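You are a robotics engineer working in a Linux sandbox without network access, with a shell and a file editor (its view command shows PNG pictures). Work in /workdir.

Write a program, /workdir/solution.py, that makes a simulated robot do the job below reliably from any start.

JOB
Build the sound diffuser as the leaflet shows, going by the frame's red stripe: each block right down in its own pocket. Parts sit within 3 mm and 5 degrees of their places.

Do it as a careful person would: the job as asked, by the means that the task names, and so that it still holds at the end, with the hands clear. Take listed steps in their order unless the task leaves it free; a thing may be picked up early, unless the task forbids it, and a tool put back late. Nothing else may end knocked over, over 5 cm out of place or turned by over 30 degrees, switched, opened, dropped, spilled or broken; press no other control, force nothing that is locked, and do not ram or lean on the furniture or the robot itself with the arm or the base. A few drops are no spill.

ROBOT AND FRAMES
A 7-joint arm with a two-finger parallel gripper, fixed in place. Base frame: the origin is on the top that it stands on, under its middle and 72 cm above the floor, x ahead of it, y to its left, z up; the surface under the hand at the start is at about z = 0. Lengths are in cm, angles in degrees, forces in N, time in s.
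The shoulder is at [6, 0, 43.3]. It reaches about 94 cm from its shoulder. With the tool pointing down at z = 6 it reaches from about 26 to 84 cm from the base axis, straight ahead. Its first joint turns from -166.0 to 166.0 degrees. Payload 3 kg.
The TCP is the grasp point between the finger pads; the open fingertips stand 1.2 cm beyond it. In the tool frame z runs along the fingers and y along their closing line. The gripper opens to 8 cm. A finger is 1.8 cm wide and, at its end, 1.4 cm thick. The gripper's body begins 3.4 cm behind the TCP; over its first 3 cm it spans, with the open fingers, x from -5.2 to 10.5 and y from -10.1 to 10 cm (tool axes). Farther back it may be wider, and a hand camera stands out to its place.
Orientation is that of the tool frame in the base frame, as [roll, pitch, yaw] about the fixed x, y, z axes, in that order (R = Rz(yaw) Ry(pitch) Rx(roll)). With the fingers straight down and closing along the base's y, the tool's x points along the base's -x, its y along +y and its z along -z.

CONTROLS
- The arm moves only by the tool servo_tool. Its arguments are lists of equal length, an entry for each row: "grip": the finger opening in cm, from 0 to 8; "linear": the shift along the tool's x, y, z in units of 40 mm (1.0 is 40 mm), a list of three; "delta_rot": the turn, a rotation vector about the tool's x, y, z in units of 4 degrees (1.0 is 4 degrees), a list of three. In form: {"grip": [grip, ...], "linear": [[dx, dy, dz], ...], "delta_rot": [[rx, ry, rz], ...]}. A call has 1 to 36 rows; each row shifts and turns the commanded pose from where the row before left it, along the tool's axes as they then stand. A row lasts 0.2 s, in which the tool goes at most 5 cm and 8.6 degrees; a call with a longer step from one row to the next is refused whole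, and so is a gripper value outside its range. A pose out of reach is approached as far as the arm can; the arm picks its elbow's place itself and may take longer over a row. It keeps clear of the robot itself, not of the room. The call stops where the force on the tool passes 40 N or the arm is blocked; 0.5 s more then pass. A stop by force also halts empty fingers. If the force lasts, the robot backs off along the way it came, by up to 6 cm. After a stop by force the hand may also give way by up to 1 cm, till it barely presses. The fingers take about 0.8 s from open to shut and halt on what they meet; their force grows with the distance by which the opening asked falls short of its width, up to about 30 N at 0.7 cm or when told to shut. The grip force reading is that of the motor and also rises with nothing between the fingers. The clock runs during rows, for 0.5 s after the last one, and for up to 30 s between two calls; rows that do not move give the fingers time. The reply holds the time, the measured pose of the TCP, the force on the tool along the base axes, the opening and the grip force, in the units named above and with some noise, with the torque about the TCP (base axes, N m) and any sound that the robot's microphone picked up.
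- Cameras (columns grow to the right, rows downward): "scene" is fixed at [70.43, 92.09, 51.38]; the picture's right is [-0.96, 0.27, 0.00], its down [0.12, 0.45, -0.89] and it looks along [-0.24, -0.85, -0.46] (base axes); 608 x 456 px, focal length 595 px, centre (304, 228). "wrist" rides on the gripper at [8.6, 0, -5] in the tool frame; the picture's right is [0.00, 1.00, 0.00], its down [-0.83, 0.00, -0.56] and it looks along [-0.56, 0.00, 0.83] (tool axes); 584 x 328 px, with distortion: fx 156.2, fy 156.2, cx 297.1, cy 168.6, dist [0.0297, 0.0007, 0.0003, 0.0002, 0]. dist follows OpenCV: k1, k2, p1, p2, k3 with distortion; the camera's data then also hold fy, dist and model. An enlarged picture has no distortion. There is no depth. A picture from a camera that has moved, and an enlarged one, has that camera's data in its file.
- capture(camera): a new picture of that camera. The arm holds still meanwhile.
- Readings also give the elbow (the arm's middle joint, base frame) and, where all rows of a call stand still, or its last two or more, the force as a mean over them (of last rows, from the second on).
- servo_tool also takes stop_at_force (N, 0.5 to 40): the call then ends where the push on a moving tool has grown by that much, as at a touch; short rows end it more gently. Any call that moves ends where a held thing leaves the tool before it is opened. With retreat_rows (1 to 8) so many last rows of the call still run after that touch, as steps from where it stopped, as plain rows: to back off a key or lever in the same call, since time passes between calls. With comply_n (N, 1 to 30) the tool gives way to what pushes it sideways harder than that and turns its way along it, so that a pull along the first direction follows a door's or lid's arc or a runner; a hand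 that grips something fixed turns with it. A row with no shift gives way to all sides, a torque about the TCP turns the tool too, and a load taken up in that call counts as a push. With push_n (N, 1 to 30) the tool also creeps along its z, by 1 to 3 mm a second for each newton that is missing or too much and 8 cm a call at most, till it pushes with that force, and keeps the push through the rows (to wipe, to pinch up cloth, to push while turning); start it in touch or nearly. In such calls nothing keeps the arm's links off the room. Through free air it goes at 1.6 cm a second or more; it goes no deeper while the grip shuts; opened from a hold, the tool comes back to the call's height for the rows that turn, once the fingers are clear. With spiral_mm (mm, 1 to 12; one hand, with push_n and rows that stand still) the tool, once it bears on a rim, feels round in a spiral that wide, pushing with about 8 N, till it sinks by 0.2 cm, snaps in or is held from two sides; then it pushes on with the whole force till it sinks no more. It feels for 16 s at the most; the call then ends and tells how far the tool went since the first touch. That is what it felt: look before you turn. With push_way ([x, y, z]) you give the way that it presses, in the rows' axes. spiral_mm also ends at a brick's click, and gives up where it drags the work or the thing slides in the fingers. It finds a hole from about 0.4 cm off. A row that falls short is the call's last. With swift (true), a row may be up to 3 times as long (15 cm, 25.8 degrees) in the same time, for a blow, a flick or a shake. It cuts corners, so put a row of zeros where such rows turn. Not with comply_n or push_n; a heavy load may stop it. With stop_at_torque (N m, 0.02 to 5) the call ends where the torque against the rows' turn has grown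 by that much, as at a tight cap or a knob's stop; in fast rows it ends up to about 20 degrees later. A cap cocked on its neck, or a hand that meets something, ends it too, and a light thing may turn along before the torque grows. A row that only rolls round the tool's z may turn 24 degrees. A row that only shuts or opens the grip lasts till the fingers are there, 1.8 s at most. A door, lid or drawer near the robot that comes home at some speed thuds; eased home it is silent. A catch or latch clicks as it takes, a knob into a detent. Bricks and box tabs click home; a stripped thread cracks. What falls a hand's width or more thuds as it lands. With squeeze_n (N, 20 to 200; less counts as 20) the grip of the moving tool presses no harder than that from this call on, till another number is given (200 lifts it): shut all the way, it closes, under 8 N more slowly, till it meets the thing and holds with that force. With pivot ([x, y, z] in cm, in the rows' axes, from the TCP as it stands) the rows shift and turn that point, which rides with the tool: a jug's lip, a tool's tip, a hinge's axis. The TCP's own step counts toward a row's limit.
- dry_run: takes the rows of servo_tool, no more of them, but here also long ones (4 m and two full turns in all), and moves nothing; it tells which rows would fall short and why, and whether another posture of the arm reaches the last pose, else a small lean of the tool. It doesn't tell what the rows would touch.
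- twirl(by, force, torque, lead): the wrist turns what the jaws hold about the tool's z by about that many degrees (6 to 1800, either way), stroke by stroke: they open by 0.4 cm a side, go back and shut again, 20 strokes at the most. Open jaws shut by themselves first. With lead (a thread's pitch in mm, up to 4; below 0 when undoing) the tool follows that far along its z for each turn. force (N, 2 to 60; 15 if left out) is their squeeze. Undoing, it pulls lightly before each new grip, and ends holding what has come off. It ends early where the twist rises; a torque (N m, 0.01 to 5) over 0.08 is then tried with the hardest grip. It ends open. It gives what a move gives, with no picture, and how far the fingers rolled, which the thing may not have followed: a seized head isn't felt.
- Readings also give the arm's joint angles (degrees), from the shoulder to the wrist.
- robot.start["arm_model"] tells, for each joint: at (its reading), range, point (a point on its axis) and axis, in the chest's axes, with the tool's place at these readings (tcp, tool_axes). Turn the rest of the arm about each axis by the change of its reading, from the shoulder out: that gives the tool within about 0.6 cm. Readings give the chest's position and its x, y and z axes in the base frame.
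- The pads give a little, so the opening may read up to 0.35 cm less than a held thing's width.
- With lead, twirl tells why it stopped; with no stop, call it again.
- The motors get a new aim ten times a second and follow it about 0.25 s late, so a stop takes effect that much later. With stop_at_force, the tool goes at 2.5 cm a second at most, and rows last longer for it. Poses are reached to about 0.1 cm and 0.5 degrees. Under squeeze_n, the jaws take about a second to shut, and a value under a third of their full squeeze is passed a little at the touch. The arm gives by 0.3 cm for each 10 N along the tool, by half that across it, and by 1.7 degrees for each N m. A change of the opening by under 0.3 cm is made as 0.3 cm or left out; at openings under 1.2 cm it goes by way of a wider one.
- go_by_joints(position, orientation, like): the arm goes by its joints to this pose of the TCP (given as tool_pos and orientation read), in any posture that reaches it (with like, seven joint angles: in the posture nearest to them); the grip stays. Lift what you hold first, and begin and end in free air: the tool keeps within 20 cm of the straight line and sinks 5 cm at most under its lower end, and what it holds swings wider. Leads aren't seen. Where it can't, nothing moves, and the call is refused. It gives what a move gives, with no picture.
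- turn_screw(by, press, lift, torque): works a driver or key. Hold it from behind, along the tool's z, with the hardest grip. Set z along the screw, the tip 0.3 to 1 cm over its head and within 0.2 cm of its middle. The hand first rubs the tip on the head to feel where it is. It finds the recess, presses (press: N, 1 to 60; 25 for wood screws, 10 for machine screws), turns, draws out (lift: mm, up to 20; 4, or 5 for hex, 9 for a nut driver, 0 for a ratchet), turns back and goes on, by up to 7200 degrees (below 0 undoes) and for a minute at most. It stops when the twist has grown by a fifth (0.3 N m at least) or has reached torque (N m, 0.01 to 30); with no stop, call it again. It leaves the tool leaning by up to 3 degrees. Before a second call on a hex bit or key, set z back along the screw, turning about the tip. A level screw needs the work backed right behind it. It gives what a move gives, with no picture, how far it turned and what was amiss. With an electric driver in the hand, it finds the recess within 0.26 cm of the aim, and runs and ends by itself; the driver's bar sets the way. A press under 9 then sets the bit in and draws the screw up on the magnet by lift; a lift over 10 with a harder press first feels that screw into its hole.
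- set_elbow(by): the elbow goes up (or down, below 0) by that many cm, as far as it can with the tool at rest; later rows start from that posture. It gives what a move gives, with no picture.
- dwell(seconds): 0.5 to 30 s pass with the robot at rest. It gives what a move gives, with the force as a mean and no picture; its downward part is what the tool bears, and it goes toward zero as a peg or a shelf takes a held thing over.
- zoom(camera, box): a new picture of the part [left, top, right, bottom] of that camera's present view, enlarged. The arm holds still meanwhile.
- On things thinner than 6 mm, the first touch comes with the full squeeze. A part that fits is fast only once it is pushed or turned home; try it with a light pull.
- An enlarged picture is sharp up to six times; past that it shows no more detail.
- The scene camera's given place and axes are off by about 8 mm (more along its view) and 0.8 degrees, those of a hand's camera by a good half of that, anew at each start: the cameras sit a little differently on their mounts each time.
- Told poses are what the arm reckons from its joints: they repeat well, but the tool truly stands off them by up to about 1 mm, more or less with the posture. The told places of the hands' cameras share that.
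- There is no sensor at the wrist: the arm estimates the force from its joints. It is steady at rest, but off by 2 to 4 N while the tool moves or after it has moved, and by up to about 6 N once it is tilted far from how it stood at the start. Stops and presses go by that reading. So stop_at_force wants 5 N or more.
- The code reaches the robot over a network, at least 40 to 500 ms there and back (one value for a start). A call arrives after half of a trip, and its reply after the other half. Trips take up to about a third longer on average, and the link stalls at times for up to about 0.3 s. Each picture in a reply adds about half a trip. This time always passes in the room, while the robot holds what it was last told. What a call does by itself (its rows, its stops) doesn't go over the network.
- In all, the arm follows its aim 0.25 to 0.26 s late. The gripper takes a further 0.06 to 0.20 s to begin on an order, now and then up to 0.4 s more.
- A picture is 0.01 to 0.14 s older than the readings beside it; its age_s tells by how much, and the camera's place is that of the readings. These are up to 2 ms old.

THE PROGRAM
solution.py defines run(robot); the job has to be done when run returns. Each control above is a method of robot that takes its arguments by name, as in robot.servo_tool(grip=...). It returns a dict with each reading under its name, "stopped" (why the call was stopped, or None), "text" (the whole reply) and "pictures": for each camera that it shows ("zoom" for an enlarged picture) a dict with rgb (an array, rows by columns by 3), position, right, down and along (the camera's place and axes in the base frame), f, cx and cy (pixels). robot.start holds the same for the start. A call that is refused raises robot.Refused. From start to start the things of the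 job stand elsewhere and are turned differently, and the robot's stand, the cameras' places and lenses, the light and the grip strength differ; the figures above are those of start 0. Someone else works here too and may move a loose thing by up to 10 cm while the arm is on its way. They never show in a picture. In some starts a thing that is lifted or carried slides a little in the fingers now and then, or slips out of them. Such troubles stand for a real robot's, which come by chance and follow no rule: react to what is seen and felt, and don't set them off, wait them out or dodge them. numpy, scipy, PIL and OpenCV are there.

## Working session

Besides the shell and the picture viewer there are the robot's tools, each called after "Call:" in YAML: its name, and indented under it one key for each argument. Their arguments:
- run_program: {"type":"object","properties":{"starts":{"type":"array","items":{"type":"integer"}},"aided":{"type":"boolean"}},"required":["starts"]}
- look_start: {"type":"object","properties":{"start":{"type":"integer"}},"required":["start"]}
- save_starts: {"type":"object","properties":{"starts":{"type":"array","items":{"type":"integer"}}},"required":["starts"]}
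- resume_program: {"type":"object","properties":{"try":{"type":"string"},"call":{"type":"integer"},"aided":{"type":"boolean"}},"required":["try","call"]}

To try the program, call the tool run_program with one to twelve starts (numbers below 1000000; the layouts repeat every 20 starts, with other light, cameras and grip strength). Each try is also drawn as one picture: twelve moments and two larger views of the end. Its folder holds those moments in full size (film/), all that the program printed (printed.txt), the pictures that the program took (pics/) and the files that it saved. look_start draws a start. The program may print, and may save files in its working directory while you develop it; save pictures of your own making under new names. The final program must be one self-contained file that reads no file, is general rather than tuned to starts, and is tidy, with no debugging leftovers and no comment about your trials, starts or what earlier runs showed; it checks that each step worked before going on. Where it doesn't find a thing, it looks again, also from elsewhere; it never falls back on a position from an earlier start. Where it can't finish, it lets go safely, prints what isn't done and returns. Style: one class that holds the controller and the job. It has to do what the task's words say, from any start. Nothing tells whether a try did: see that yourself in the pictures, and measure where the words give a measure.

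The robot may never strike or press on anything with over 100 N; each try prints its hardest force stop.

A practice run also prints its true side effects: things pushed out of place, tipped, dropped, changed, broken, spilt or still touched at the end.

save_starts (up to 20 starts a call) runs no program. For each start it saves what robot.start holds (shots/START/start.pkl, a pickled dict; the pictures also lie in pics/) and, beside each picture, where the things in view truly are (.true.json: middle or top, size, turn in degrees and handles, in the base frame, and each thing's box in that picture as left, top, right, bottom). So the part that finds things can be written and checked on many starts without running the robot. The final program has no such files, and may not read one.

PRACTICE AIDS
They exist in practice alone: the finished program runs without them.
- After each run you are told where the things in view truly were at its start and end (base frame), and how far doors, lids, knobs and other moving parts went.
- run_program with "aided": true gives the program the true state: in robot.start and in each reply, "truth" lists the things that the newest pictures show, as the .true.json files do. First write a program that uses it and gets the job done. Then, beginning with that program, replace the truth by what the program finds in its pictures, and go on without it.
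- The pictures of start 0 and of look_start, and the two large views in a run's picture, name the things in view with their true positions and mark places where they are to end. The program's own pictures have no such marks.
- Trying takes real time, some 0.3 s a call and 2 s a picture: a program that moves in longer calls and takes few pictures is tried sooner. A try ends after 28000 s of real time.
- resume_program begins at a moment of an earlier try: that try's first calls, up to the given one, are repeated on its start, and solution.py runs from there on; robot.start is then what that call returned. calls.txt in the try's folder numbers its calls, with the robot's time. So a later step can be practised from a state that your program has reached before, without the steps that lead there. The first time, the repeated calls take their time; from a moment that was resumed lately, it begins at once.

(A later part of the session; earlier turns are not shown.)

```bash
cd /workdir/dev && cat p5_job.py
```

```text
    # ------------------------------------------------------------------ choosing a move

    def find_parking(self):
        """Finds places where blocks can wait: bare ones before the frame, and where blocks stand now."""
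        spots = place(self.frame, flat_grid(np.arange(-34, 35, 2.0), np.arange(-25, -16, 2.0), -TABLE_DEPTH))
        spots = spots[abs(norm(spots[..., :2], axis=-1) - 57) < 18]
        patches = spots[:, None] + flat_grid(*[np.linspace(-4, 4, 17)] * 2).reshape(-1, 3) @ self.frame[:3, :3].T
        plain, marked = np.zeros((2, len(spots)), bool)
        for part in np.array_split(spots[np.argsort(spots @ self.frame[:3, 0])], 3):
            for view in self.views_of(part.mean(0), count=1):
                tints = np.float32(tint(cv2.GaussianBlur(view.rgb, (0, 0), 2) / self.white))
                rough = abs(tints[..., 2] - cv2.GaussianBlur(tints[..., 2], (0, 0), 6)) > 0.03
                odd = np.float32(rough | (abs(tints[..., :2]).max(-1) > 0.2))
                seen = self.in_sight(view, patches, self.standing_boxes(), margin=0.8).all(1)
                even = sample(odd, self.project(view, patches)).mean(1) < 0.01
                plain, marked = plain | seen & even, marked | seen & ~even
        feet = [block.pose[:3, 3] - (0, 0, block.half[2]) for block in self.blocks if lean_of(block.pose) < 1]
        self.parking = np.array([*spots[plain & ~marked], *(foot for foot in feet if norm(foot[:2]) < 75)])
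        if DEBUG: print("  parking", len(spots), plain.sum(), len(self.parking))

    def parking_poses(self, block, tilt=0.0, avoid=()):
        """Poses to set the block down in, with the given tilt, at the best few free places."""
        taken = [box[:2, 3] for box, _ in self.standing_boxes()] + [self.frame[:2, 3]]
        before_frame = place(inv(self.frame), self.parking)[:, 1]
        merit = -0.15 * abs(before_frame + 17) - 0.1 * abs(norm(self.parking[:, :2], axis=1) - 56)
        for other in avoid:
            merit += 0.5 * np.minimum(norm(self.parking - other.pose[:3, 3], axis=1), 20)
        spots = []
        for _ in range(3):
            apart = norm(np.array(taken)[:, None] - self.parking[:, :2], axis=-1).min(0, initial=10)
            if (apart > 6.5).any():
                spots.append(self.parking[np.where(apart > 6.5, apart + merit, -np.inf).argmax()])
                taken.append(spots[-1][:2])
        rotations = self.frame[:3, :3] @ turn_about(2, np.arange(0, 360, 45.0)) @ turn_about(1, tilt)
        poses = pose(np.reshape(spots, (-1, 1, 3)), rotations).reshape(-1, 4, 4)
        return raised(poses, abs(poses[:, 2, :3]) @ block.half)

    def rate_poses(self, tools, block, opening, floor):
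        """What it costs to come down to each tool pose with the block, and which blocks are in the way."""
        others = [other for other in self.blocks if other is not block]
        costs, in_way = np.full(tools.shape[:-2], np.inf), np.zeros(tools.shape[:-2] + (len(others),), bool)
        able = reachable(tools) & (tools[..., 2, 2] < -0.45)
        poses, halves = self.hand_boxes(tools[able], opening)
        things = self.fixtures() + self.standing_boxes(but=block)
        fingers, hand = (np.min([self.gaps((raised(poses[:, part], height), halves[part]), things, limit=1.5)
                                 for height in (0, 3, 6)], axis=0) for part in (slice(4), slice(4, None)))
        room = np.minimum(fingers, hand - 0.3)
        fixed = len(things) - len(others)
        free = (room[:, :fixed].min(1) > 0.1) & (lowest(poses, halves).min(1) > np.broadcast_to(floor, able.shape)[able] + 0.75)
        in_way[able] = room[:, fixed:] < 0.1
        span, bend, roll = posture(tools[able])
        strain = (np.maximum(span - SPAN_MAX + 1.5, 0) + np.maximum(SPAN_MIN + 1 - span, 0)) / 2
        strain += np.maximum(abs(roll + 45) - 110, 0) / 50 + np.maximum(5 - bend, 0) / 20
        tightness = np.maximum(0.8 - np.where(room < 0.1, 1, room)[:, fixed:].min(1, initial=1), 0)
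        costs[able] = np.where(free, lean_of(tools[able]) / 40 + strain + tightness, np.inf)
        return costs, in_way

    def best_move(self, block, targets, target_costs, staying, precise):
        """The cheapest way to take the block to one of the target poses, with the blocks in its way."""
        others = [other for other in self.blocks if other is not block]
        trouble = [1e3 if other in staying else 12 if other.pocket else 6 for other in others]
        holds, share = grips(block.kind, turning=lean_of(block.pose) > 15)
        alike = block.pose @ SYMMETRIES
        picks, puts = alike[:, None] @ holds, targets[:, None] @ holds
        pick_costs, pick_in_way = self.rate_poses(picks, block, OPEN, lowest(block.pose, block.half))
        put_costs, put_in_way = self.rate_poses(puts, block, SIDE + 0.6, lowest(targets, block.half)[:, None])
        put_in_way |= self.gaps((raised(targets, 1.0)[:, None], block.half[None]),
                                self.standing_boxes(but=block))[:, None] < 0.1
        pick_costs += self.mishaps(picks)
        if precise:
            camera_dip = np.degrees(np.arcsin(puts[..., 2, 0]))
            put_costs += (np.maximum(-camera_dip - 8, 0) / 5) ** 2 + (np.maximum(camera_dip - 15, 0) / 10) ** 2
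        # A block is laid down only so that it can be stood up by the next move.
        standing_up = np.where(abs(lean_of(puts) - 53) < 10, put_costs + put_in_way @ trouble, 20).min(1)
        target_costs = target_costs + np.where(lean_of(targets) > 85, standing_up, 0)
        in_way = pick_in_way[:, None] | put_in_way
        costs = (pick_costs[:, None] + put_costs + target_costs[:, None] + 2 * (1 - share) + in_way @ trouble
                 + abs(posture(picks)[2][:, None] - posture(puts)[2]) / 300)
        if costs.min() >= 1e3:
            return None
        which, target, hold = at = np.unravel_index(costs.argmin(), costs.shape)
        return SimpleNamespace(block=block, start=alike[which], hold=holds[hold], target=targets[target],
                               cost=costs[at], pocket=None, in_way=[others[i] for i in np.nonzero(in_way[at])[0]])

    def move_to_pocket(self, block, staying):
        pockets = [pocket for pocket in self.empty_pockets() if self.plan[pocket] == block.kind]
        seats = np.array([self.seat(pocket) for pocket in pockets])
        move = self.best_move(block, (seats[:, None] @ QUARTER_TURNS).reshape(-1, 4, 4), 0, staying, precise=True)
        if move:
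            move.pocket = pockets[norm(seats[:, :3, 3] - move.target[:3, 3], axis=1).argmin()]
        return move

    def move_to_parking(self, block, staying):
        """A block that lies is stood up, or let go so that it falls upright, or at least laid anew."""
        tilt_costs = {0.0: 5 + 200 * (block.parkings > 0)}
        if lean_of(block.pose) > 15:
            tipping = np.degrees(np.arctan2(SIDE, HEIGHTS[block.kind]))
            tilt_costs = {0.0: 5, 0.35 * tipping: 8, 0.7 * tipping: 10, 90.0: 11 + 10 * block.parkings}
        targets = [self.parking_poses(block, tilt, staying) for tilt in tilt_costs]
        costs = np.add.outer(list(tilt_costs.values()), np.arange(len(targets[0])) // 8 * 0.3).ravel()
        move = self.best_move(block, np.concatenate(targets), costs, staying, precise=False) if len(costs) else None
        return move or self.move_by_push(block, staying)

    def move_by_push(self, block, staying):
        """A push with the shut fingers that slides a low block to where they can grip it."""
        floor = lowest(block.pose, block.half)
        if block.pose[2, 3] - floor > 2.2:
            return None
        others = [other for other in self.blocks if other is not block]
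        trouble = [1e3 if other in staying else 12 if other.pocket else 6 for other in others]
        holds = grips(block.kind, turning=True)[0]
        best = None
        for axis, length in product(np.vstack([block.pose[:3, :3].T, -block.pose[:3, :3].T]), (3.0, 6.0, 9.0)):
            if abs(axis[2]) > 0.7:
                continue
            way = unit(axis * (1, 1, 0))
            slide = pose(np.outer(np.linspace(0, length, 5), way))
            end = slide[-1] @ block.pose
            behind = block.pose[:3, 3] - way * (abs(way @ block.pose[:3, :3]) @ block.half + 1.5)
            rolls = np.degrees(np.arctan2(way[1], way[0])) + np.array([0, 180])
            tools = np.concatenate([hand_pose((*behind[:2], floor + height), rolls) for height in (2.0, 3.4)])
            costs, in_way = self.rate_poses(slide @ tools[:, None], block, 0.0, floor)
            room = self.gaps((raised(slide @ block.pose, 0.3)[:, None], block.half[None]),
                             self.standing_boxes(but=block) + self.fixtures()).min(0)
            in_way = in_way.any(1) | (room[:len(others)] < -0.3)
            grip_costs, grip_in_way = self.rate_poses((end @ SYMMETRIES)[:, None] @ holds, block, OPEN, floor)
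            costs = (20 + costs.max(1) + in_way @ trouble + length / 3 + self.mishaps(tools)
                     + min((grip_costs + grip_in_way @ trouble).min(), 100))
            index = costs.argmin()
            if room[len(others):].min() > -0.3 and costs[index] < (best.cost if best else 1e3):
                best = SimpleNamespace(block=block, start=tools[index], hold=None, target=end, cost=costs[index],
                                       pocket=None, in_way=[others[i] for i in np.nonzero(in_way[index])[0]])
        return best

    def mishaps(self, tools):
        """The added cost of tool poses that are like those from which a move went wrong."""
        return sum(3 * ((norm(tools[..., :3, 3] - tool[:3, 3], axis=-1) < 1.5)
                        & (norm(turn_between(tools, tool), axis=-1) < 25)) for tool in self.blocked)

    def free_move(self, options, staying=()):
        """The best move of the options, or one that clears its way. An option is a planner and a block."""
        staying = list(staying)
        while True:
            moves = [planner(block, staying) for planner, block in options]
            move = min(filter(None, moves), key=lambda move: move.cost, default=None)
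            if move is None or not move.in_way:
                return move
            clearing = self.free_move([(self.move_to_parking, other) for other in move.in_way], staying + [move.block])
            if clearing:
                return clearing
            staying += move.in_way

    def next_move(self, kind):
        """The move that best gets a block of the kind nearer to its pocket. Strays on the frame go first."""
        loose = [block for block in self.blocks if block.pocket is None]
        strays = [block for block in loose
                  if (abs(place(inv(self.frame), block.pose[None, :3, 3])[0, :2]) < FRAME_HALF + 1).all()]
        for blocks in (strays, [block for block in loose if block.kind == kind]):
            move = self.free_move([(self.move_to_parking, block) for block in blocks]
                                  + [(self.move_to_pocket, block) for block in blocks if block.kind == kind])
            if move:
                return move
        return None

    # ------------------------------------------------------------------ making a move

    def hover_over(self, tool, height):
        """The pose straight above the tool pose in which the hand is higher than the given height."""
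        poses, halves = self.hand_boxes(tool[None], OPEN)
        return kept_off_shoulder(raised(tool, max(height - lowest(poses, halves).min(), 0)))

    def rise(self):
        self.follow(kept_off_shoulder(line(self.tool, self.hover_over(self.tool, BLOCK_TOPS + 2.5), step=2.0)))

    def look_for(self, *blocks):
        """Finds the blocks anew, first where they were last known to be."""
        for block in blocks:
            self.forget(block)
        self.survey([blocks[0].pose[:3, 3]])

    def holding(self):
        return abs(self.reading["width"] - SIDE) < 0.4

    def take(self, move):
        """Looks at the block once more and takes it. Tells whether it is in the hand."""
        block = move.block
        self.opening = OPEN
        top = 2 * block.pose[2, 3] - lowest(block.pose, block.half)
        if not self.travel(self.hover_over(move.start @ move.hold, max(top + 3, BLOCK_TOPS + 2))):
            self.blocked.append(move.start @ move.hold)
            return False
        view = self.look()
        block.pose = move.start
        agreement = self.refine(block, [view], loose=0.4, sinking=0.04)
        doubted = [other for other in self.blocks if other.pocket is None
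                   and norm(other.pose[:2, 3] - block.pose[:2, 3]) < 16
                   and (other is block and agreement < 0.45
                        or self.is_there(other, self.clear_views(other, [view])) is False)
                   and all(norm(other.pose[:3, 3] - spot) > 0.6 for spot in self.rechecked)]
        if DEBUG: print("  refined", (block.pose[:3, 3] - move.start[:3, 3]).round(2), round(agreement, 2), [(b.kind, b.pose[:3, 3].round(1)) for b in doubted])
        if doubted:
            self.rechecked += [other.pose[:3, 3] for other in doubted]
            self.look_for(*doubted)
            return False
        grasp = block.pose @ move.hold
        self.follow(kept_off_shoulder(line(self.tool, self.hover_over(grasp, self.tool[2, 3] - 2), step=1.0)))
        stopped = self.feel_to(grasp)
        if DEBUG: print("  down", stopped, (self.tool[:3, 3] - grasp[:3, 3]).round(2), turn_between(grasp, self.tool).round(1))
        if norm(self.tool[:3, 3] - grasp[:3, 3]) < 0.4:
            self.set_fingers(0)
            if self.holding():
                block.in_hand = centred(inv(self.tool) @ block.pose)
                block.pocket, self.held, self.rechecked = None, block, []
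                return True
        self.blocked.append(grasp)
        self.set_fingers(OPEN)
        self.rise()
        self.look_for(block)
        return False

    def measure_hold(self, view):
        """Finds how the block sits in the fingers now. Tells whether that could be seen."""
        block = self.held
        expected = view.tool @ block.in_hand
        evidences = [self.evidence(view, [other for other in self.blocks if other is not block])]
        found, score = self.search_pose(block.kind, expected[None].repeat(20, 0), [view], evidences,
                                        (0.35, 0, 0.5, 0, 7, 0))
        fits = [self.align(guess, self.block_edge_finder(block), [view], (0.25, 0.1, 0.3, 1, 3, 1),
                           (0.45, 0.3, 0.2, 0.12, 0.08))[:2] for guess in (expected, found)]
        fitted, agreement = fits[int(fits[1][1] > fits[0][1] + 0.08)]
        if DEBUG: print("  in hand", (inv(expected) @ fitted)[:3, 3].round(2), turn_between(expected, fitted).round(1), np.round([fits[0][1], fits[1][1], score], 2))
        if agreement > 0.35:
            block.in_hand = inv(view.tool) @ fitted
        return agreement > 0.35

    def aim(self, move):
        """Carries the block over its target and looks. Gives the tool pose that sets it down."""
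        block = self.held
        near = [2 * box[2, 3] - lowest(box, half) for box, half in self.standing_boxes()
                if norm(box[:2, 3] - move.target[:2, 3]) < 12]
        clear = max(near + [self.frame[2, 3] + FRAME_TOP]) + 2.0 - lowest(move.target, block.half)
        for _ in range(3):
            goal = move.target @ inv(block.in_hand)
            if not self.travel(raised(goal, clear)) or not self.holding():
                return None
            view = self.look(place(self.tool @ block.in_hand, box_corners(block.half + 0.8)))
            if not self.measure_hold(view) and move.pocket:
                return None
            if move.pocket:
                frame, agreement, doubt = self.align(self.frame, self.measure_frame, [self.look(self.frame_outline(1))],
                                                     (0.1, 0.1, 1e-3, 1e-3, 1e-3, 0.4), (0.4, 0.25, 0.15, 0.12))
                if DEBUG: print("  frame", frame[:2, 3].round(2), np.degrees(np.arctan2(frame[1, 0], frame[0, 0])).round(2), round(agreement, 2), doubt[:2].round(3))
                if agreement > 0.5:
                    move.target, self.frame = frame @ inv(self.frame) @ move.target, frame
            new_goal = move.target @ inv(block.in_hand)
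            if not reachable(new_goal) or self.gaps(self.hand_boxes(new_goal[None], SIDE + 0.4),
                                                    self.fixtures() + self.standing_boxes()).min() < -0.1:
                if DEBUG: print("  no room for the hand")
                return None
            if norm(turn_between(goal, new_goal)) < 4 and norm(goal[:3, 3] - new_goal[:3, 3]) < 0.8:
                break
        return new_goal

    def insert(self, move):
        """Lowers the block into its pocket. Tells whether it went right down."""
        block = self.held
        for force in (8, 12, 16):
            goal = self.aim(move)
            if goal is None:
                return False
            if not self.feel_to(raised(goal, self.tool[2, 3] - goal[2, 3] - 0.8), raised(goal, FRAME_TOP + 0.8)):
                self.feel_to(raised(goal, FRAME_TOP + 0.3), raised(goal, -0.1), force=force, step=0.2)
            height = self.tool[2, 3] - goal[2, 3]
            if DEBUG: print("  insert", (self.tool[:3, 3] - goal[:3, 3]).round(2), self.reading["ft_force"], self.reading["ft_torque"], bool(self.reading["stopped"]))
            if not self.holding():
                return False
            if height < 0.35:
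                return True
        return False

    def park(self, move):
        """Sets the block down on the table. Tells whether the table was felt."""
        goal = self.aim(move)
        if goal is None:
            return False
        self.follow(line(self.tool, raised(goal, 2.0), step=1.0))
        touched = self.feel_to(raised(goal, -1.0), force=6, step=0.2)
        if DEBUG: print("  park", touched, (self.tool[:3, 3] - goal[:3, 3]).round(2), self.reading["ft_force"])
        if not touched:
            self.parking = self.parking[norm(self.parking[:, :2] - move.target[:2, 3], axis=1) > 6]
        return touched and self.holding()

    def let_go(self):
        block, self.held = self.held, None
        block.pose = self.tool @ block.in_hand
        self.set_fingers(SIDE + 0.7)
        self.rise()

    def put_aside(self):
        """Sets the held block down anywhere safe, however it sits in the fingers."""
        for _ in range(3):
            targets = self.parking_poses(self.held)
            tools = targets @ inv(self.held.in_hand)
            if not self.holding() or not reachable(tools).any():
                break
            costs = np.where(reachable(tools), abs(posture(tools)[2] - posture(self.tool)[2]), np.inf)
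            if self.park(SimpleNamespace(target=targets[costs.argmin()], pocket=None)):
                return
        if self.holding():
            height = lowest(self.tool @ self.held.in_hand, self.held.half) - self.frame[2, 3] + TABLE_DEPTH
            self.feel_to(raised(self.tool, -height - 0.5), force=6, step=0.3)

    def push(self, move):
        """Comes down beside the block with the fingers shut, and slides it along."""
        self.blocked.append(move.start)
        self.opening = 0.0
        if self.travel(self.hover_over(move.start, BLOCK_TOPS + 2)) and not self.feel_to(move.start):
            shift = move.target[:3, 3] - move.block.pose[:3, 3]
            self.feel_to(pose(shift + 0.5 * unit(shift)) @ move.start, force=10)
            self.feel_to(pose(-0.6 * unit(shift)) @ self.tool)
        self.rise()
        self.look_for(move.block)

    def make_move(self, move):
        """Takes a block to its pocket or to a parking place, and checks where it ended."""
        block = move.block
        if move.hold is None:
            if DEBUG: print(self.reading["time_s"], "move by push", block.kind, block.pose[:3, 3].round(1), move.target[:3, 3].round(1), move.cost.round(1))
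            self.push(move)
            return
        if DEBUG: print(self.reading["time_s"], "move", block.kind, block.pose[:3, 3].round(1), "to", move.pocket or move.target[:3, 3].round(1), "lean", np.degrees(np.arcsin([(move.start @ move.hold)[2, 0], (move.target @ move.hold)[2, 0]])).round(), "cost", move.cost.round(1))
        if not self.take(move):
            return
        done = self.insert(move) if move.pocket else self.park(move)
        if not done:
            self.put_aside()
        self.let_go()
        if done and not 5 < lean_of(move.target) < 85:
            block.pose, block.parkings = move.target, 0 if move.pocket else block.parkings + 1
            view = self.look(place(block.pose, box_corners(block.half + 3)))
            agreement = self.refine(block, [view], *((0.06, 0.6) if move.pocket else (0.4, 0.15)))
            if DEBUG: print("  left", (block.pose[:3, 3] - move.target[:3, 3]).round(2), round(agreement, 2))
            self.check_seat(block)
            if agreement > 0.35 and block.pocket == move.pocket and self.is_there(block, [view]) is not False:
                return
        self.look_for(block)

    # ------------------------------------------------------------------ the job

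    def empty_pockets(self):
        filled = [block.pocket for block in self.blocks]
        return [pocket for pocket in self.plan if pocket not in filled]

    def build(self):
        """Follows the leaflet's steps, lowest blocks first, and checks the whole at the end."""
        first_view = self.find_frame()
        self.read_leaflet()
        self.calibrate([first_view])
        self.survey()
        self.find_parking()
        checked = False
        for _ in range(70):
            kinds = [kind for kind in KINDS if kind in map(self.plan.get, self.empty_pockets())]
            if not kinds and checked:
                return
            checked = not kinds
            if checked:
                self.survey([self.frame[:3, 3]])
                continue
            move = self.next_move(kinds[0])
            if move is None:
                self.blocks = [block for block in self.blocks if block.pocket]
                self.survey()
                move = self.next_move(kinds[0])
            if move is None:
                raise Unfinished(f"no {kinds[0]} block can be found or reached")
            self.make_move(move)
        raise Unfinished("too many moves went wrong")

    def run(self):
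        try:
            self.build()
            print("The diffuser is built.")
        except (Unfinished, self.robot.Refused) as trouble:
            if self.held:
                self.put_aside()
                self.let_go()
            empty = [f"{self.plan[pocket]} in row {pocket[0] + 1}, column {pocket[1] + 1}"
                     for pocket in self.empty_pockets()]
            print(f"Not finished: {trouble}. Not in place: {'; '.join(empty) or 'all blocks'}.")


def run(robot):
    DiffuserBuilder(robot).run()
```

```bash
cd /workdir/dev && sed -n 1,30p p1_motion.py && cat p4_blocks.py
```

```text
    # ------------------------------------------------------------------ moving

    @property
    def tool(self):
        rotation = Rotation.from_euler("xyz", self.reading["orientation"], degrees=True)
        return pose(self.reading["tool_pos"] + self.reading_error, rotation.as_matrix())

    def follow(self, poses, **options):
        """Moves the tool through the poses. Tells why it was stopped, if it was."""
        poses = np.concatenate([self.tool[None], poses])
        shifts = (inv(poses[:-1]) @ poses[1:])[:, :3, 3] / 4
        turns = turn_between(poses[:-1], poses[1:]) / 4
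        for first in range(0, len(shifts), 36):
            rows = slice(first, first + 36)
            self.reading = self.robot.servo_tool(
                grip=[self.opening] * len(shifts[rows]), linear=shifts[rows].tolist(),
                delta_rot=turns[rows].tolist(), **options)
            if self.reading["stopped"]:
                return self.reading["stopped"]
        return None

    def set_fingers(self, opening):
        self.opening = float(opening)
        self.follow(self.tool[None])

    def feel_to(self, *goals, force=8, step=0.5):
        """Goes gently through the goals. Tells whether something ended the move."""
        way = np.concatenate([line(start, goal, step) for start, goal in zip((self.tool, *goals), goals)])
        return bool(self.follow(kept_off_shoulder(np.concatenate([way, way[-1:]])), stop_at_force=force))

    # ------------------------------------------------------------------ the blocks

    def colours(self, view):
        """For each pixel, how likely it is to show each kind of block."""
        if view.colours is None:
            rgb = cv2.GaussianBlur(view.rgb, (0, 0), 0.8)
            tints = np.float32(tint(rgb / self.white))
            tints[rgb[..., :2].min(-1) > 248] = SHADES["cream"][1]
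            distances = []
            for shades in SHADES.values():
                shades = np.float32(shades)
                distances.append(((shades ** 2).sum(1) - 2 * tints @ shades.T).min(-1))
            distances = np.dstack(distances)
            odds = np.exp((distances.min(-1, keepdims=True) - distances) / 0.008)
            view.colours = odds[..., :len(KINDS)] / odds.sum(-1, keepdims=True)
        return view.colours

    def silhouette(self, view, box, half):
        mask = np.zeros(view.rgb.shape[:2], np.uint8)
        pixels = self.project(view, place(box, box_corners(half)))
        if pixels.min() > -1e4:
            cv2.fillConvexPoly(mask, cv2.convexHull(np.int32(np.clip(pixels, -3e3, 3e3).round())), 1)
        return mask > 0

    def evidence(self, view, known):
        """For each pixel and kind: 1 for that kind, -1 against, 0 where a known thing may hide it."""
        colours = self.colours(view)
        evidence = 2 * colours - 1 + 0.6 * (colours.sum(-1, keepdims=True) - colours)
        for block in known:
            box = view.tool @ block.in_hand if block is self.held else block.pose
            own = colours[..., KINDS.index(block.kind)] > 0.2
            evidence[self.silhouette(view, box, block.half + 0.15) & own] = 0
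        for poses, halves in (self.finger_boxes(view.opening), boxes(HAND[:1])):
            for box, half in zip(view.tool @ poses, halves):
                evidence[self.silhouette(view, box, half) & (colours.sum(-1) < 0.5)] = 0
        return [np.ascontiguousarray(layer) for layer in np.moveaxis(evidence, -1, 0)]

    def outline_scores(self, kind, poses, views, evidences, band=0.3):
        """For each pose of a block, how well its outline parts its colour from the rest (up to 1),
        and how much of that outline could be judged (1 for each whole view)."""
        half = block_half(kind)
        along, first, second = BLOCK_EDGES
        points = ((first + second)[:, None] + along[:, None] * np.array([[-0.7], [0], [0.7]])) * half
        shift = band * (first + second)[:, None]
        probes = place(poses, np.array([points - shift, points + shift]).reshape(-1, 3))
        sunk = abs(place(inv(self.frame), probes[:, :36])) < (*FRAME_HALF, FRAME_TOP + band)
        sunk = sunk.all(-1).reshape(-1, 12, 3)
        total, count = np.zeros((2, len(poses)))
        for view, evidence in zip(views, evidences):
            eye = np.einsum("ni,nij->nj", self.camera(view)[:3, 3] - poses[:, :3, 3], poses[:, :3, :3])
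            on_outline = (eye @ first.T > abs(first) @ half) != (eye @ second.T > abs(second) @ half)
            values = sample(evidence[KINDS.index(kind)], self.project(view, probes)).reshape(-1, 2, 12, 3)
            inner, outer = values[:, 0], values[:, 1]
            judged = on_outline[..., None] & ~sunk & (inner != 0)
            total += (judged * (inner - np.where(outer == 0, -0.5, outer)) / 2).sum((1, 2))
            count += judged.sum((1, 2))
        return total / (count + 2), count / 16

    def search_pose(self, kind, poses, views, evidences, steps):
        """Improves the best of the poses by random steps along and about their own axes."""
        for spread in (1.0, 0.8, 0.6, 0.45, 0.3, 0.2, 0.13, 0.08, 0.0):
            scores, shown = self.outline_scores(kind, poses, views, evidences, 0.25 + 0.45 * spread)
            scores *= np.minimum(shown / max(0.6 * shown.max(), 0.1), 1)
            elite = poses[np.argsort(-scores)[:20]]
            trials = np.repeat(elite, 10, axis=0)
            step = spread * self.random.normal(size=(len(trials), 6)) * steps
            poses = np.concatenate([elite, trials @ pose(step[:, :3], turn(step[:, 3:]))])
        return poses[0], scores.max()

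    def block_edge_finder(self, block):
        """A measure for align() that finds the block's outline and the edges between its faces."""
        things = self.standing_boxes(but=block) + self.fixtures()[1:2]

        def measure(view, box, reach):
            along, first, second = (np.repeat(part, 8, axis=0) for part in BLOCK_EDGES)
            points = (first + second + along * np.tile(np.linspace(-0.8, 0.8, 8), 12)[:, None]) * block.half
            eye = place(inv(box), self.camera(view)[None, :3, 3])[0] - points
            facing = np.array([(unit(eye) * normal).sum(1) for normal in (first, second)])
            inner = facing.min(0) > 0
            share = np.where(inner, 0.5, abs(facing[0]) > abs(facing[1]))[:, None]
            points -= BEVEL * (share * first + (1 - share) * second)
            keep = np.where(inner, facing.min(0) > 0.2, facing.max(0) > 0)
            keep &= self.in_sight(view, place(box, points), things, margin=0.15)
            if not keep.any():
                return np.zeros((0, 3)), np.zeros((0, 2)), np.zeros((0, 2)), np.zeros(0)
            points, inner = points[keep], inner[keep, None]
            middle, normal, steps, pixels = self.cross_edges(
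                view, place(box, points), along[keep] @ box[:3, :3].T, (first + second)[keep] @ box[:3, :3].T, reach)
            profile = np.exp(sample(view.log, pixels, np.nan).mean(2))
            change = np.nan_to_num((profile[:, :-2] - profile[:, 2:]) / profile.mean(1, keepdims=True))
            change = norm(2 * change - 1.5 * change.mean(-1, keepdims=True), axis=-1)
            own = self.colours(view)[..., KINDS.index(block.kind)]
            width = 0.5 * min(steps[-1], 5) + 1
            before, after = (sample(own, pixels[:, 1:-1, 1] + side * width * normal[:, None]) for side in (-1, 1))
            fitting = np.where(inner, before * after, before * (1.2 - after))
            offset, strength = self.strongest(change * cv2.blur(fitting, (3, 1)), steps[1:-1])
            return points, middle + normal * offset[:, None], normal, (strength > 0.02) * 1.0

        return measure

    def refine(self, block, views, loose=0.5, sinking=0.5):
        """Fits the block's pose to its edges. One that stands or lies flat stays so."""
        upward = abs(block.pose[2, :3])
        flat = upward.max() > 0.9999
        leeway = (*(loose + (sinking - loose) * upward ** 2), *(np.maximum(8 * upward, 1e-3) if flat else (6, 6, 6)))
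        block.pose, agreement, _ = self.align(block.pose, self.block_edge_finder(block), views, leeway,
                                              (0.6, 0.45, 0.3, 0.2, 0.15))
        return agreement

    def best_block_at(self, kind, seed, views, evidences):
        """The seated, standing, lying or leaning block that best explains the colour round the seed."""
        best = (0.0, None)
        seats = self.frame @ pose([centre + (0, 0, HEIGHTS[kind] / 2) for centre in POCKETS.values()])
        seats = seats[norm(seats[:, :2, 3] - seed[:2], axis=1) < PITCH]
        if len(seats):
            scores = self.outline_scores(kind, seats, views, evidences, band=0.4)[0]
            best = (scores.max() + 0.15 * (scores.max() > 0.5), seats[scores.argmax()])
        for count, tilt, steps, handicap in ((300, 0, (0.8, 0.8, 0.5, 0, 0, 18), 0.0),
                                             (600, 90, (0.5, 0.8, 0.8, 18, 0, 0), 0.03),
                                             (2000, None, (0.7, 0.7, 0.7, 15, 15, 15), 0.08)):
            if best[0] > 0.78:
                break
            if tilt is None:
                rotations = Rotation.random(count, random_state=self.random).as_matrix()
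            else:
                rotations = turn_about(2, self.random.uniform(0, 180, count)) @ turn_about(1, tilt)
            positions = seed + 1.3 * self.random.normal(size=(count, 3))
            resting = self.frame[2, 3] - TRAY_DEPTH + abs(rotations[:, 2]) @ block_half(kind)
            positions[:, 2] = np.where(np.arange(count) % 3, resting, np.maximum(positions[:, 2], resting))
            found, score = self.search_pose(kind, pose(positions, rotations), views, evidences, steps)
            if score - handicap > best[0]:
                best = (score - handicap, found)
        return best

    def discover(self, views):
        """Adds the blocks that the views show and that are not known yet."""
        table = self.frame[2, 3] - TABLE_DEPTH
        axes = np.arange(8.0, 100), np.arange(-60.0, 75), table + np.arange(0.7, 13)
        voxels = np.stack(np.meshgrid(*axes, indexing="ij"), -1)
        pixels = [self.project(view, voxels) for view in views]
        untried = np.ones((len(KINDS),) + voxels.shape[:3])
        untried *= (abs(place(inv(self.leaflet[0]), voxels)) > self.leaflet[1] + 1).any(-1)
        evidences = None
        for _ in range(60):
            lacking = [self.lacking(kind) > 0 for kind in KINDS]
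            if not any(lacking):
                return
            if evidences is None:
                evidences = [self.evidence(view, self.blocks) for view in views]
                values = np.array([[sample(layer, at) for layer in evidence] for evidence, at in zip(evidences, pixels)])
                votes = uniform_filter(values.sum(0) / (np.maximum((values != 0).sum(0), 2) + 0.5), (1, 3, 3, 2))
            votes *= untried * np.reshape(lacking, (-1, 1, 1, 1))
            layer, *at = np.unravel_index(votes.argmax(), votes.shape)
            if votes.max() < 0.3:
                return
            kind, seed = KINDS[layer], voxels[tuple(at)]
            untried[layer] *= norm(voxels - seed, axis=-1) > 2.5
            showing = [index for index in range(len(views)) if values[(index, layer, *at)] != 0]
            chosen = [views[index] for index in showing]
            score, found = self.best_block_at(kind, seed, chosen, [evidences[index] for index in showing])
            if DEBUG and score < 0.7: print("  seed", kind, seed, votes.max().round(2), len(chosen), round(score, 2))
            if score < 0.55 or len(chosen) < 2:
                continue
            block = Block(kind, found, block_half(kind))
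            agreement = self.refine(block, chosen)
            if DEBUG and (self.parking is not None or agreement < 0.6): print("  found", kind, round(score, 2), block.pose[:3, 3].round(2), lean_of(block.pose).round(), round(agreement, 2))
            alone = self.gaps((block.pose[None, None], block.half[None]), self.standing_boxes() + self.fixtures()[:2])
            if agreement > 0.4 and alone.min() > -1.2 and lowest(block.pose, block.half) > table - 0.6:
                self.check_seat(block)
                self.blocks.append(block)
                evidences = None

    def lacking(self, kind):
        """How many blocks of the kind are still to be found."""
        return list(self.plan.values()).count(kind) - sum(block.kind == kind for block in self.blocks)

    def seat(self, pocket):
        """The pose of the block that belongs in the pocket, when it is right down in it."""
        return self.frame @ pose(POCKETS[pocket] + (0, 0, HEIGHTS[self.plan[pocket]] / 2))

    def check_seat(self, block):
        """Notes the pocket that the block belongs in and is right down in, if there is one."""
        block.pocket = None
        for pocket, kind in self.plan.items():
            seat = self.seat(pocket)
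            off = place(inv(seat), block.pose[None, :3, 3])[0]
            if kind == block.kind and norm(off[:2]) < 0.6 and off[2] < 0.4 and lean_of(block.pose) < 5:
                block.pocket, block.pose = pocket, seat

    def forget(self, block):
        self.blocks = [other for other in self.blocks if other is not block]

    def is_there(self, block, views):
        """Whether the views show the block in its place; None if they show too little of it."""
        others = [other for other in self.blocks if other is not block]
        evidences = [self.evidence(view, others) for view in views]
        nudges = pose(flat_grid(*[(-0.2, 0, 0.2)] * 2).reshape(-1, 3))
        scores, shown = self.outline_scores(block.kind, nudges @ block.pose, views, evidences, band=0.4)
        if DEBUG and scores.max() < 0.5 and shown.min() > 0.45: print("  there?", block.kind, block.pose[:3, 3].round(1), scores.max().round(2), shown.max().round(2))
        return bool(scores.max() > 0.42) if shown.min() > 0.45 else None

    def clear_views(self, block, views):
        """Those of the views in which the block is near and little hidden."""
        things = self.standing_boxes(but=block) + [self.leaflet]
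        corners = place(block.pose, box_corners(0.8 * block.half))
        return [view for view in views if self.in_sight(view, corners, things).sum() >= 4
                and norm(self.camera(view)[:3, 3] - block.pose[:3, 3]) < 40]

    def review(self, views):
        """Forgets the blocks that the views show to be gone, and fits the others anew."""
        for block in self.blocks:
            clear = self.clear_views(block, views)
            if self.is_there(block, clear) is False:
                if DEBUG: print("  gone", block.kind, block.pose[:3, 3].round(1))
                self.forget(block)
            elif len(clear) > 1:
                before = block.pose
                if self.refine(block, clear) < 0.6:
                    block.pose = before
                if DEBUG and norm(block.pose - before) > 0.4: print("  refit", block.kind, block.pose[:3, 3].round(1), (block.pose - before)[:3, 3].round(2))
                self.check_seat(block)

    def views_of(self, spot, count=3):
        """Pictures of the spot's surroundings from several sides."""
        views = []
        for _ in range(count):
            tool = self.viewpoint(spot, 26, [self.camera(view)[:3, 3] for view in views])
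            if tool is not None and self.travel(tool):
                views.append(self.look(spot + box_corners((15, 15, 3))))
        return views

    def survey(self, first=()):
        """Looks at the given spots, then ever farther round the frame, until all blocks are known."""
        sweep = list(place(self.frame, np.array([(x, y, 0.0) for x, y in SWEEP])))
        if len(first):
            sweep.sort(key=lambda spot: norm(spot - first[0]))
        views = []
        for number, spot in enumerate([*first, *sweep]):
            if number >= len(first) and not any(self.lacking(kind) for kind in KINDS):
                break
            new = self.views_of(np.append(spot[:2], self.frame[2, 3] + 1))
            self.review(new)
            views = views[-6:] + new
            if len(views) > 1:
                self.discover(views)
```

```bash
cd /workdir/dev && cat p2_frame.py p3_leaflet.py rec.py build.sh
```

```text
    # ------------------------------------------------------------------ the frame

    def measure_frame(self, view, frame, reach):
        """Finds the frame's outline and the top and foot of those walls that face the camera."""
        points, darker, facing = FRAME_EDGES
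        eye = place(inv(frame), self.camera(view)[None, :3, 3])[0] - points
        wall_width = WALL_TOP * view.f * (eye * facing).sum(1) / (eye ** 2).sum(1)
        keep = ~facing.any(1) | (wall_width > 2.5)
        keep &= (points[:, 2] > 0) | (-(eye * darker).sum(1) < 2.8 * eye[:, 2])
        things = self.standing_boxes()
        if self.held:
            things.append((view.tool @ self.held.in_hand, self.held.half))
        keep &= self.in_sight(view, place(frame, points), things, margin=0.12)
        if not keep.any():
            return np.zeros((0, 3)), np.zeros((0, 2)), np.zeros((0, 2)), np.zeros(0)
        points, darker = points[keep], darker[keep] @ frame[:3, :3].T
        middle, normal, steps, pixels = self.cross_edges(
            view, place(frame, points), np.cross(darker, frame[:3, 2]), darker, reach)
        profile = np.exp(sample(view.log, pixels, np.nan).mean((2, 3)))
        fall = np.nan_to_num((profile[:, :-2] - profile[:, 2:]) / profile.mean(1, keepdims=True))
        offset, strength = self.strongest(fall, steps[1:-1])
        return points, middle + normal * offset[:, None], normal, (strength > 0.04) * 1.0

    def spot_frame(self, view):
        """The frame's rough pose: a pale rim with a red stripe, in the view laid flat."""
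        cell, level = 0.4, 3.0
        ground = flat_grid(np.arange(0, 100, cell), np.arange(-85, 85, cell), level)
        rgb = sample(view.rgb, self.project(view, ground))
        pale, red = np.sqrt(rgb.min(-1) / 255), redness(rgb)
        patch = flat_grid(*[np.arange(-42, 43) * cell] * 2)

        def contrast(image, here, there):
            kernel = (here / here.sum() - there / there.sum()).astype(np.float32)
            return np.tanh(np.maximum(cv2.filter2D(image, -1, kernel), 0) / 0.2)

        best = (-1.0, None)
        for heading in np.arange(0, 360, 4.0):
            local = (patch @ turn_about(2, heading))[..., :2]
            beyond = abs(local) - FRAME_HALF
            stripe = ((local > STRIPE[0]) & (local < STRIPE[1])).all(-1)
            rim, border = abs(beyond.max(-1) + 0.6) < 0.6, abs(beyond.max(-1) - 1.0) < 0.8
            score = contrast(red, stripe, beyond.max(-1) < 2) ** 2
            for axis, sign in product((0, 1), (-1, 1)):
                side = (beyond.argmax(-1) == axis) & (sign * local[..., axis] > 0)
                score *= contrast(pale, rim & side & ~stripe, border & side)
            at = np.unravel_index(score.argmax(), score.shape)
            if score[at] > best[0]:
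                best = (score[at], pose(ground[at] - (0, 0, FRAME_TOP), turn_about(2, heading)))
        return best[1]

    def stripe_redness(self, view, frame):
        stripe = flat_grid(np.linspace(-3, 3, 13), (-8.8, -8.6, -8.4), FRAME_TOP)
        return np.median(redness(sample(view.rgb, self.project(view, place(frame, stripe)))))

    def frame_outline(self, margin):
        return place(self.frame, box_corners((*(FRAME_HALF + margin), 1.0)))

    def find_frame(self):
        """Finds the frame with the hand's camera, first where the fixed camera suggests it."""
        scene = self.make_view(self.robot.start["pictures"]["scene"], on_hand=False)
        spots = [self.spot_frame(scene)[:3, 3]]
        spots += [(50 * np.cos(a), 50 * np.sin(a), 0) for a in np.radians([0, 35, -35, 70, -70])]
        for spot in spots:
            above = self.viewpoint(np.array(spot), 36, leans=(0.0,))
            if above is None or not self.travel(above):
                continue
            self.frame = self.spot_frame(self.look())
            view = self.look(self.frame_outline(3))
            self.frame, agreement, _ = self.align(self.frame, self.measure_frame, [view],
                                                  (1, 1, 2, 1e-3, 1e-3, 4), (1.2, 1.0, 0.7, 0.4, 0.3))
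            print("frame", self.frame[:3, 3].round(2), round(agreement, 2))
            sides = [self.frame, self.frame @ pose(rotation=turn_about(2, 180))]
            red = [self.stripe_redness(view, side) for side in sides]
            if agreement > 0.55 and max(red) > min(red) + 0.1:
                self.frame = sides[np.argmax(red)]
                return view
            self.frame = None
        raise Unfinished("the frame was not found")

    def calibrate(self, views):
        """Looks at the frame from all round, which fixes both it and the seat of the camera."""
        middle = self.frame[:3, 3]
        bearing = np.degrees(np.arctan2(middle[1], middle[0] - SHOULDER[0]))
        for roll, lean, height in ((115, -22, 17), (115, 22, 25), (200, 25, 21), (200, -18, 25), (285, 0, 19)):
            tool = self.viewpoint(middle, height, headings=(bearing + roll,), leans=(float(lean),))
            if tool is not None and self.travel(tool):
                views.append(self.look(self.frame_outline(1.5)))
        self.frame, agreement, _ = self.align(self.frame, self.measure_frame, views, (1, 1, 2, 1e-3, 1e-3, 3),
                                              (1.2, 0.9, 0.6, 0.4, 0.25, 0.15, 0.15), calibrate=True)
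        print("calibrated", self.frame[:3, 3].round(3), np.degrees(np.arctan2(self.frame[1, 0], self.frame[0, 0])).round(2), round(agreement, 2), len(views), self.mount_error[:3, 3].round(2), turn_between(np.eye(4), self.mount_error).round(2))
        if len(views) < 4 or agreement < 0.6:
            raise Unfinished("the frame could not be measured")
        rim = place(self.frame, flat_grid(np.linspace(-10, 10, 30), (8.4, 8.7), FRAME_TOP).reshape(-1, 3))
        colours = np.vstack([sample(view.rgb, self.project(view, rim))[self.in_sight(view, rim)] for view in views])
        self.white = np.median(colours, axis=0)
        print("white", self.white)

    # ------------------------------------------------------------------ the leaflet

    @staticmethod
    def read_panel(rgb, corners, paper):
        """Reads a drawing as the frame from above. Gives how badly that fits, and the plan."""
        outline = np.float32([(-1, -1), (1, -1), (1, 1), (-1, 1)] * FRAME_HALF)
        to_picture = cv2.getPerspectiveTransform(outline, np.float32(corners))

        def colours(points):
            flat = np.float32(points[..., :2].reshape(1, -1, 2))
            return sample(rgb, cv2.perspectiveTransform(flat, to_picture)[0]) / paper

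        stripe = flat_grid(np.linspace(-2.5, 2.5, 9), [-8.6])
        if np.median(redness(200 * colours(stripe)) - redness(200 * colours(-stripe))) < 0.08:
            return np.inf, None
        plan, misfit = {}, 0.0
        for pocket, centre in POCKETS.items():
            patch = colours(centre + flat_grid(*[np.linspace(-1, 1, 5)] * 2))
            distance = {kind: np.percentile(norm(tint(patch) - tint(np.array(ink)), axis=1), 80)
                        for kind, ink in INKS.items()}
            kind = min(distance, key=distance.get)
            misfit = max(misfit, distance[kind])
            if kind in HEIGHTS:
                plan[pocket] = kind
        return misfit if set(plan.values()) == set(KINDS) else np.inf, plan

    def find_plan(self, view):
        """The plan in a view of the leaflet, with the corners of its drawing and the sheet's outline."""
        level = cv2.GaussianBlur(view.rgb.min(-1), (0, 0), 0.6)
        best = None
        for share in (0.6, 0.7, 0.8):
            bright = np.uint8(level > share * np.percentile(level, 95))
            closed = cv2.morphologyEx(bright, cv2.MORPH_CLOSE, np.ones((5, 5)))
            sheet = cv2.convexHull(max(outlines(closed), key=cv2.contourArea))
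            inside = cv2.fillConvexPoly(np.zeros_like(bright), sheet, 1)
            paper = np.median(view.rgb[inside & bright > 0], axis=0)
            drawn = cv2.morphologyEx(cv2.erode(inside, np.ones((5, 5))) & ~bright, cv2.MORPH_OPEN, np.ones((3, 3)))
            for outline in outlines(drawn):
                if cv2.contourArea(outline) < 900:
                    continue
                corners = cv2.approxPolyDP(outline, 0.04 * cv2.arcLength(outline, True), True)[:, 0]
                if len(corners) != 4:
                    continue
                corners = sharpened(corners, outline[:, 0])
                for first in range(4):
                    turned = np.roll(corners, first, axis=0)
                    misfit, plan = self.read_panel(view.rgb, turned, paper)
                    if misfit < (best.misfit if best else 0.45):
                        best = SimpleNamespace(misfit=misfit, plan=plan, corners=turned, sheet=sheet[:, 0], view=view)
        return best

    def leaflet_box(self, first, second):
        """The room that the leaflet takes up, from two sightings of its plan."""
        eyes = [self.camera(seen.view)[:3, 3] for seen in (first, second)]
        corners = []
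        for rays in zip(self.rays(first.view, first.corners), self.rays(second.view, second.corners)):
            depth = np.linalg.lstsq(np.column_stack([rays[0], -rays[1]]), eyes[1] - eyes[0], rcond=None)[0]
            corners.append(eyes[0] + depth[0] * rays[0])
        right = unit((corners[1] + corners[2] - corners[0] - corners[3]) * (1, 1, 0))
        front = unit(np.cross(right, corners[2] + corners[3] - corners[0] - corners[1]))
        sheet = pose(np.mean(corners, axis=0), np.column_stack([right, np.cross(front, right), front]))
        points = []
        for eye, seen in zip(eyes, (first, second)):
            rays = self.rays(seen.view, seen.sheet)
            points += list(eye + rays * ((sheet[:3, 3] - eye) @ front / (rays @ front))[:, None])
        local = place(inv(sheet), np.array(points))
        box, half = boxes((local.min(0) - (0.5, 0.5, 8), local.max(0) + (0.5, 1.5, 0.5)))
        return sheet @ box, half

    def read_leaflet(self):
        """Looks for the leaflet all round the frame, until two views give the same plan."""
        for lean, side in product((-25.0, -10.0), (0, 90, -90, 180)):
            station = self.frame @ pose(rotation=turn_about(2, side))
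            heading = np.degrees(np.arctan2(-station[1, 1], -station[0, 1]))
            sightings = []
            for aside in (9, -9, 0):
                eye = place(station, np.array([[aside, -2.0, 30.0]]))[0]
                tool = hand_pose(eye, heading, lean) @ pose(-np.array(CAMERA_AT))
                if not reachable(tool) or not self.travel(tool):
                    continue
                seen = self.find_plan(self.look(place(station, box_corners((25, 8, 14)) + (0, 28, 12))))
                if seen is None:
                    continue
                for earlier in sightings:
                    if earlier.plan == seen.plan:
                        self.plan, self.leaflet = seen.plan, self.leaflet_box(earlier, seen)
                        return
                sightings.append(seen)
        raise Unfinished("the leaflet could not be read")


class _Recorder:
    def __init__(self, robot):
        self._r, self.start, self.Refused, self.log = robot, robot.start, robot.Refused, []

    def __getattr__(self, name):
        def call(**kw):
            try:
                r = getattr(self._r, name)(**kw)
            except self._r.Refused as e:
                self.log.append((name, kw, str(e)))
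                raise
            s = dict(r)
            s["pictures"] = {c: dict(p, rgb=cv2.imencode(".png", np.ascontiguousarray(p["rgb"]))[1]) for c, p in r.get("pictures", {}).items()}
            self.log.append((name, kw, s))
            if r.get("stopped") and "changed by as much" not in r["stopped"] or "sound" in r.get("text", ""):
                print("  !!", len(self.log), name, r.get("stopped"), [l for l in r["text"].splitlines() if "sound" in l], r.get("tool_pos"), r.get("joint angles"))
            return r
        return call


_run = run


def run(robot):
    import pickle, sys
    keep, sys.stdout = sys.stdout, open('debug.txt', 'w')
    rec = _Recorder(robot)
    try:
        _run(rec)
    finally:
        pickle.dump((robot.start, rec.log), open("log.pkl", "wb"))
        sys.stdout.close()
        sys.stdout = keep
        lines = open("debug.txt").read().splitlines()
        print(sum(" move " in l for l in lines), "moves,", sum("left the tool" in l for l in lines), "slips,", sum("  insert" in l for l in lines), "inserts;", lines[-1][:300])
#!/bin/bash
# usage: build.sh part...   (joins the parts into solution.py)
cd /workdir/dev
python - "$@" <<'PY'
import sys
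open('/workdir/solution.py','w').write("\n".join(open(p).read() for p in sys.argv[1:]))
PY
```

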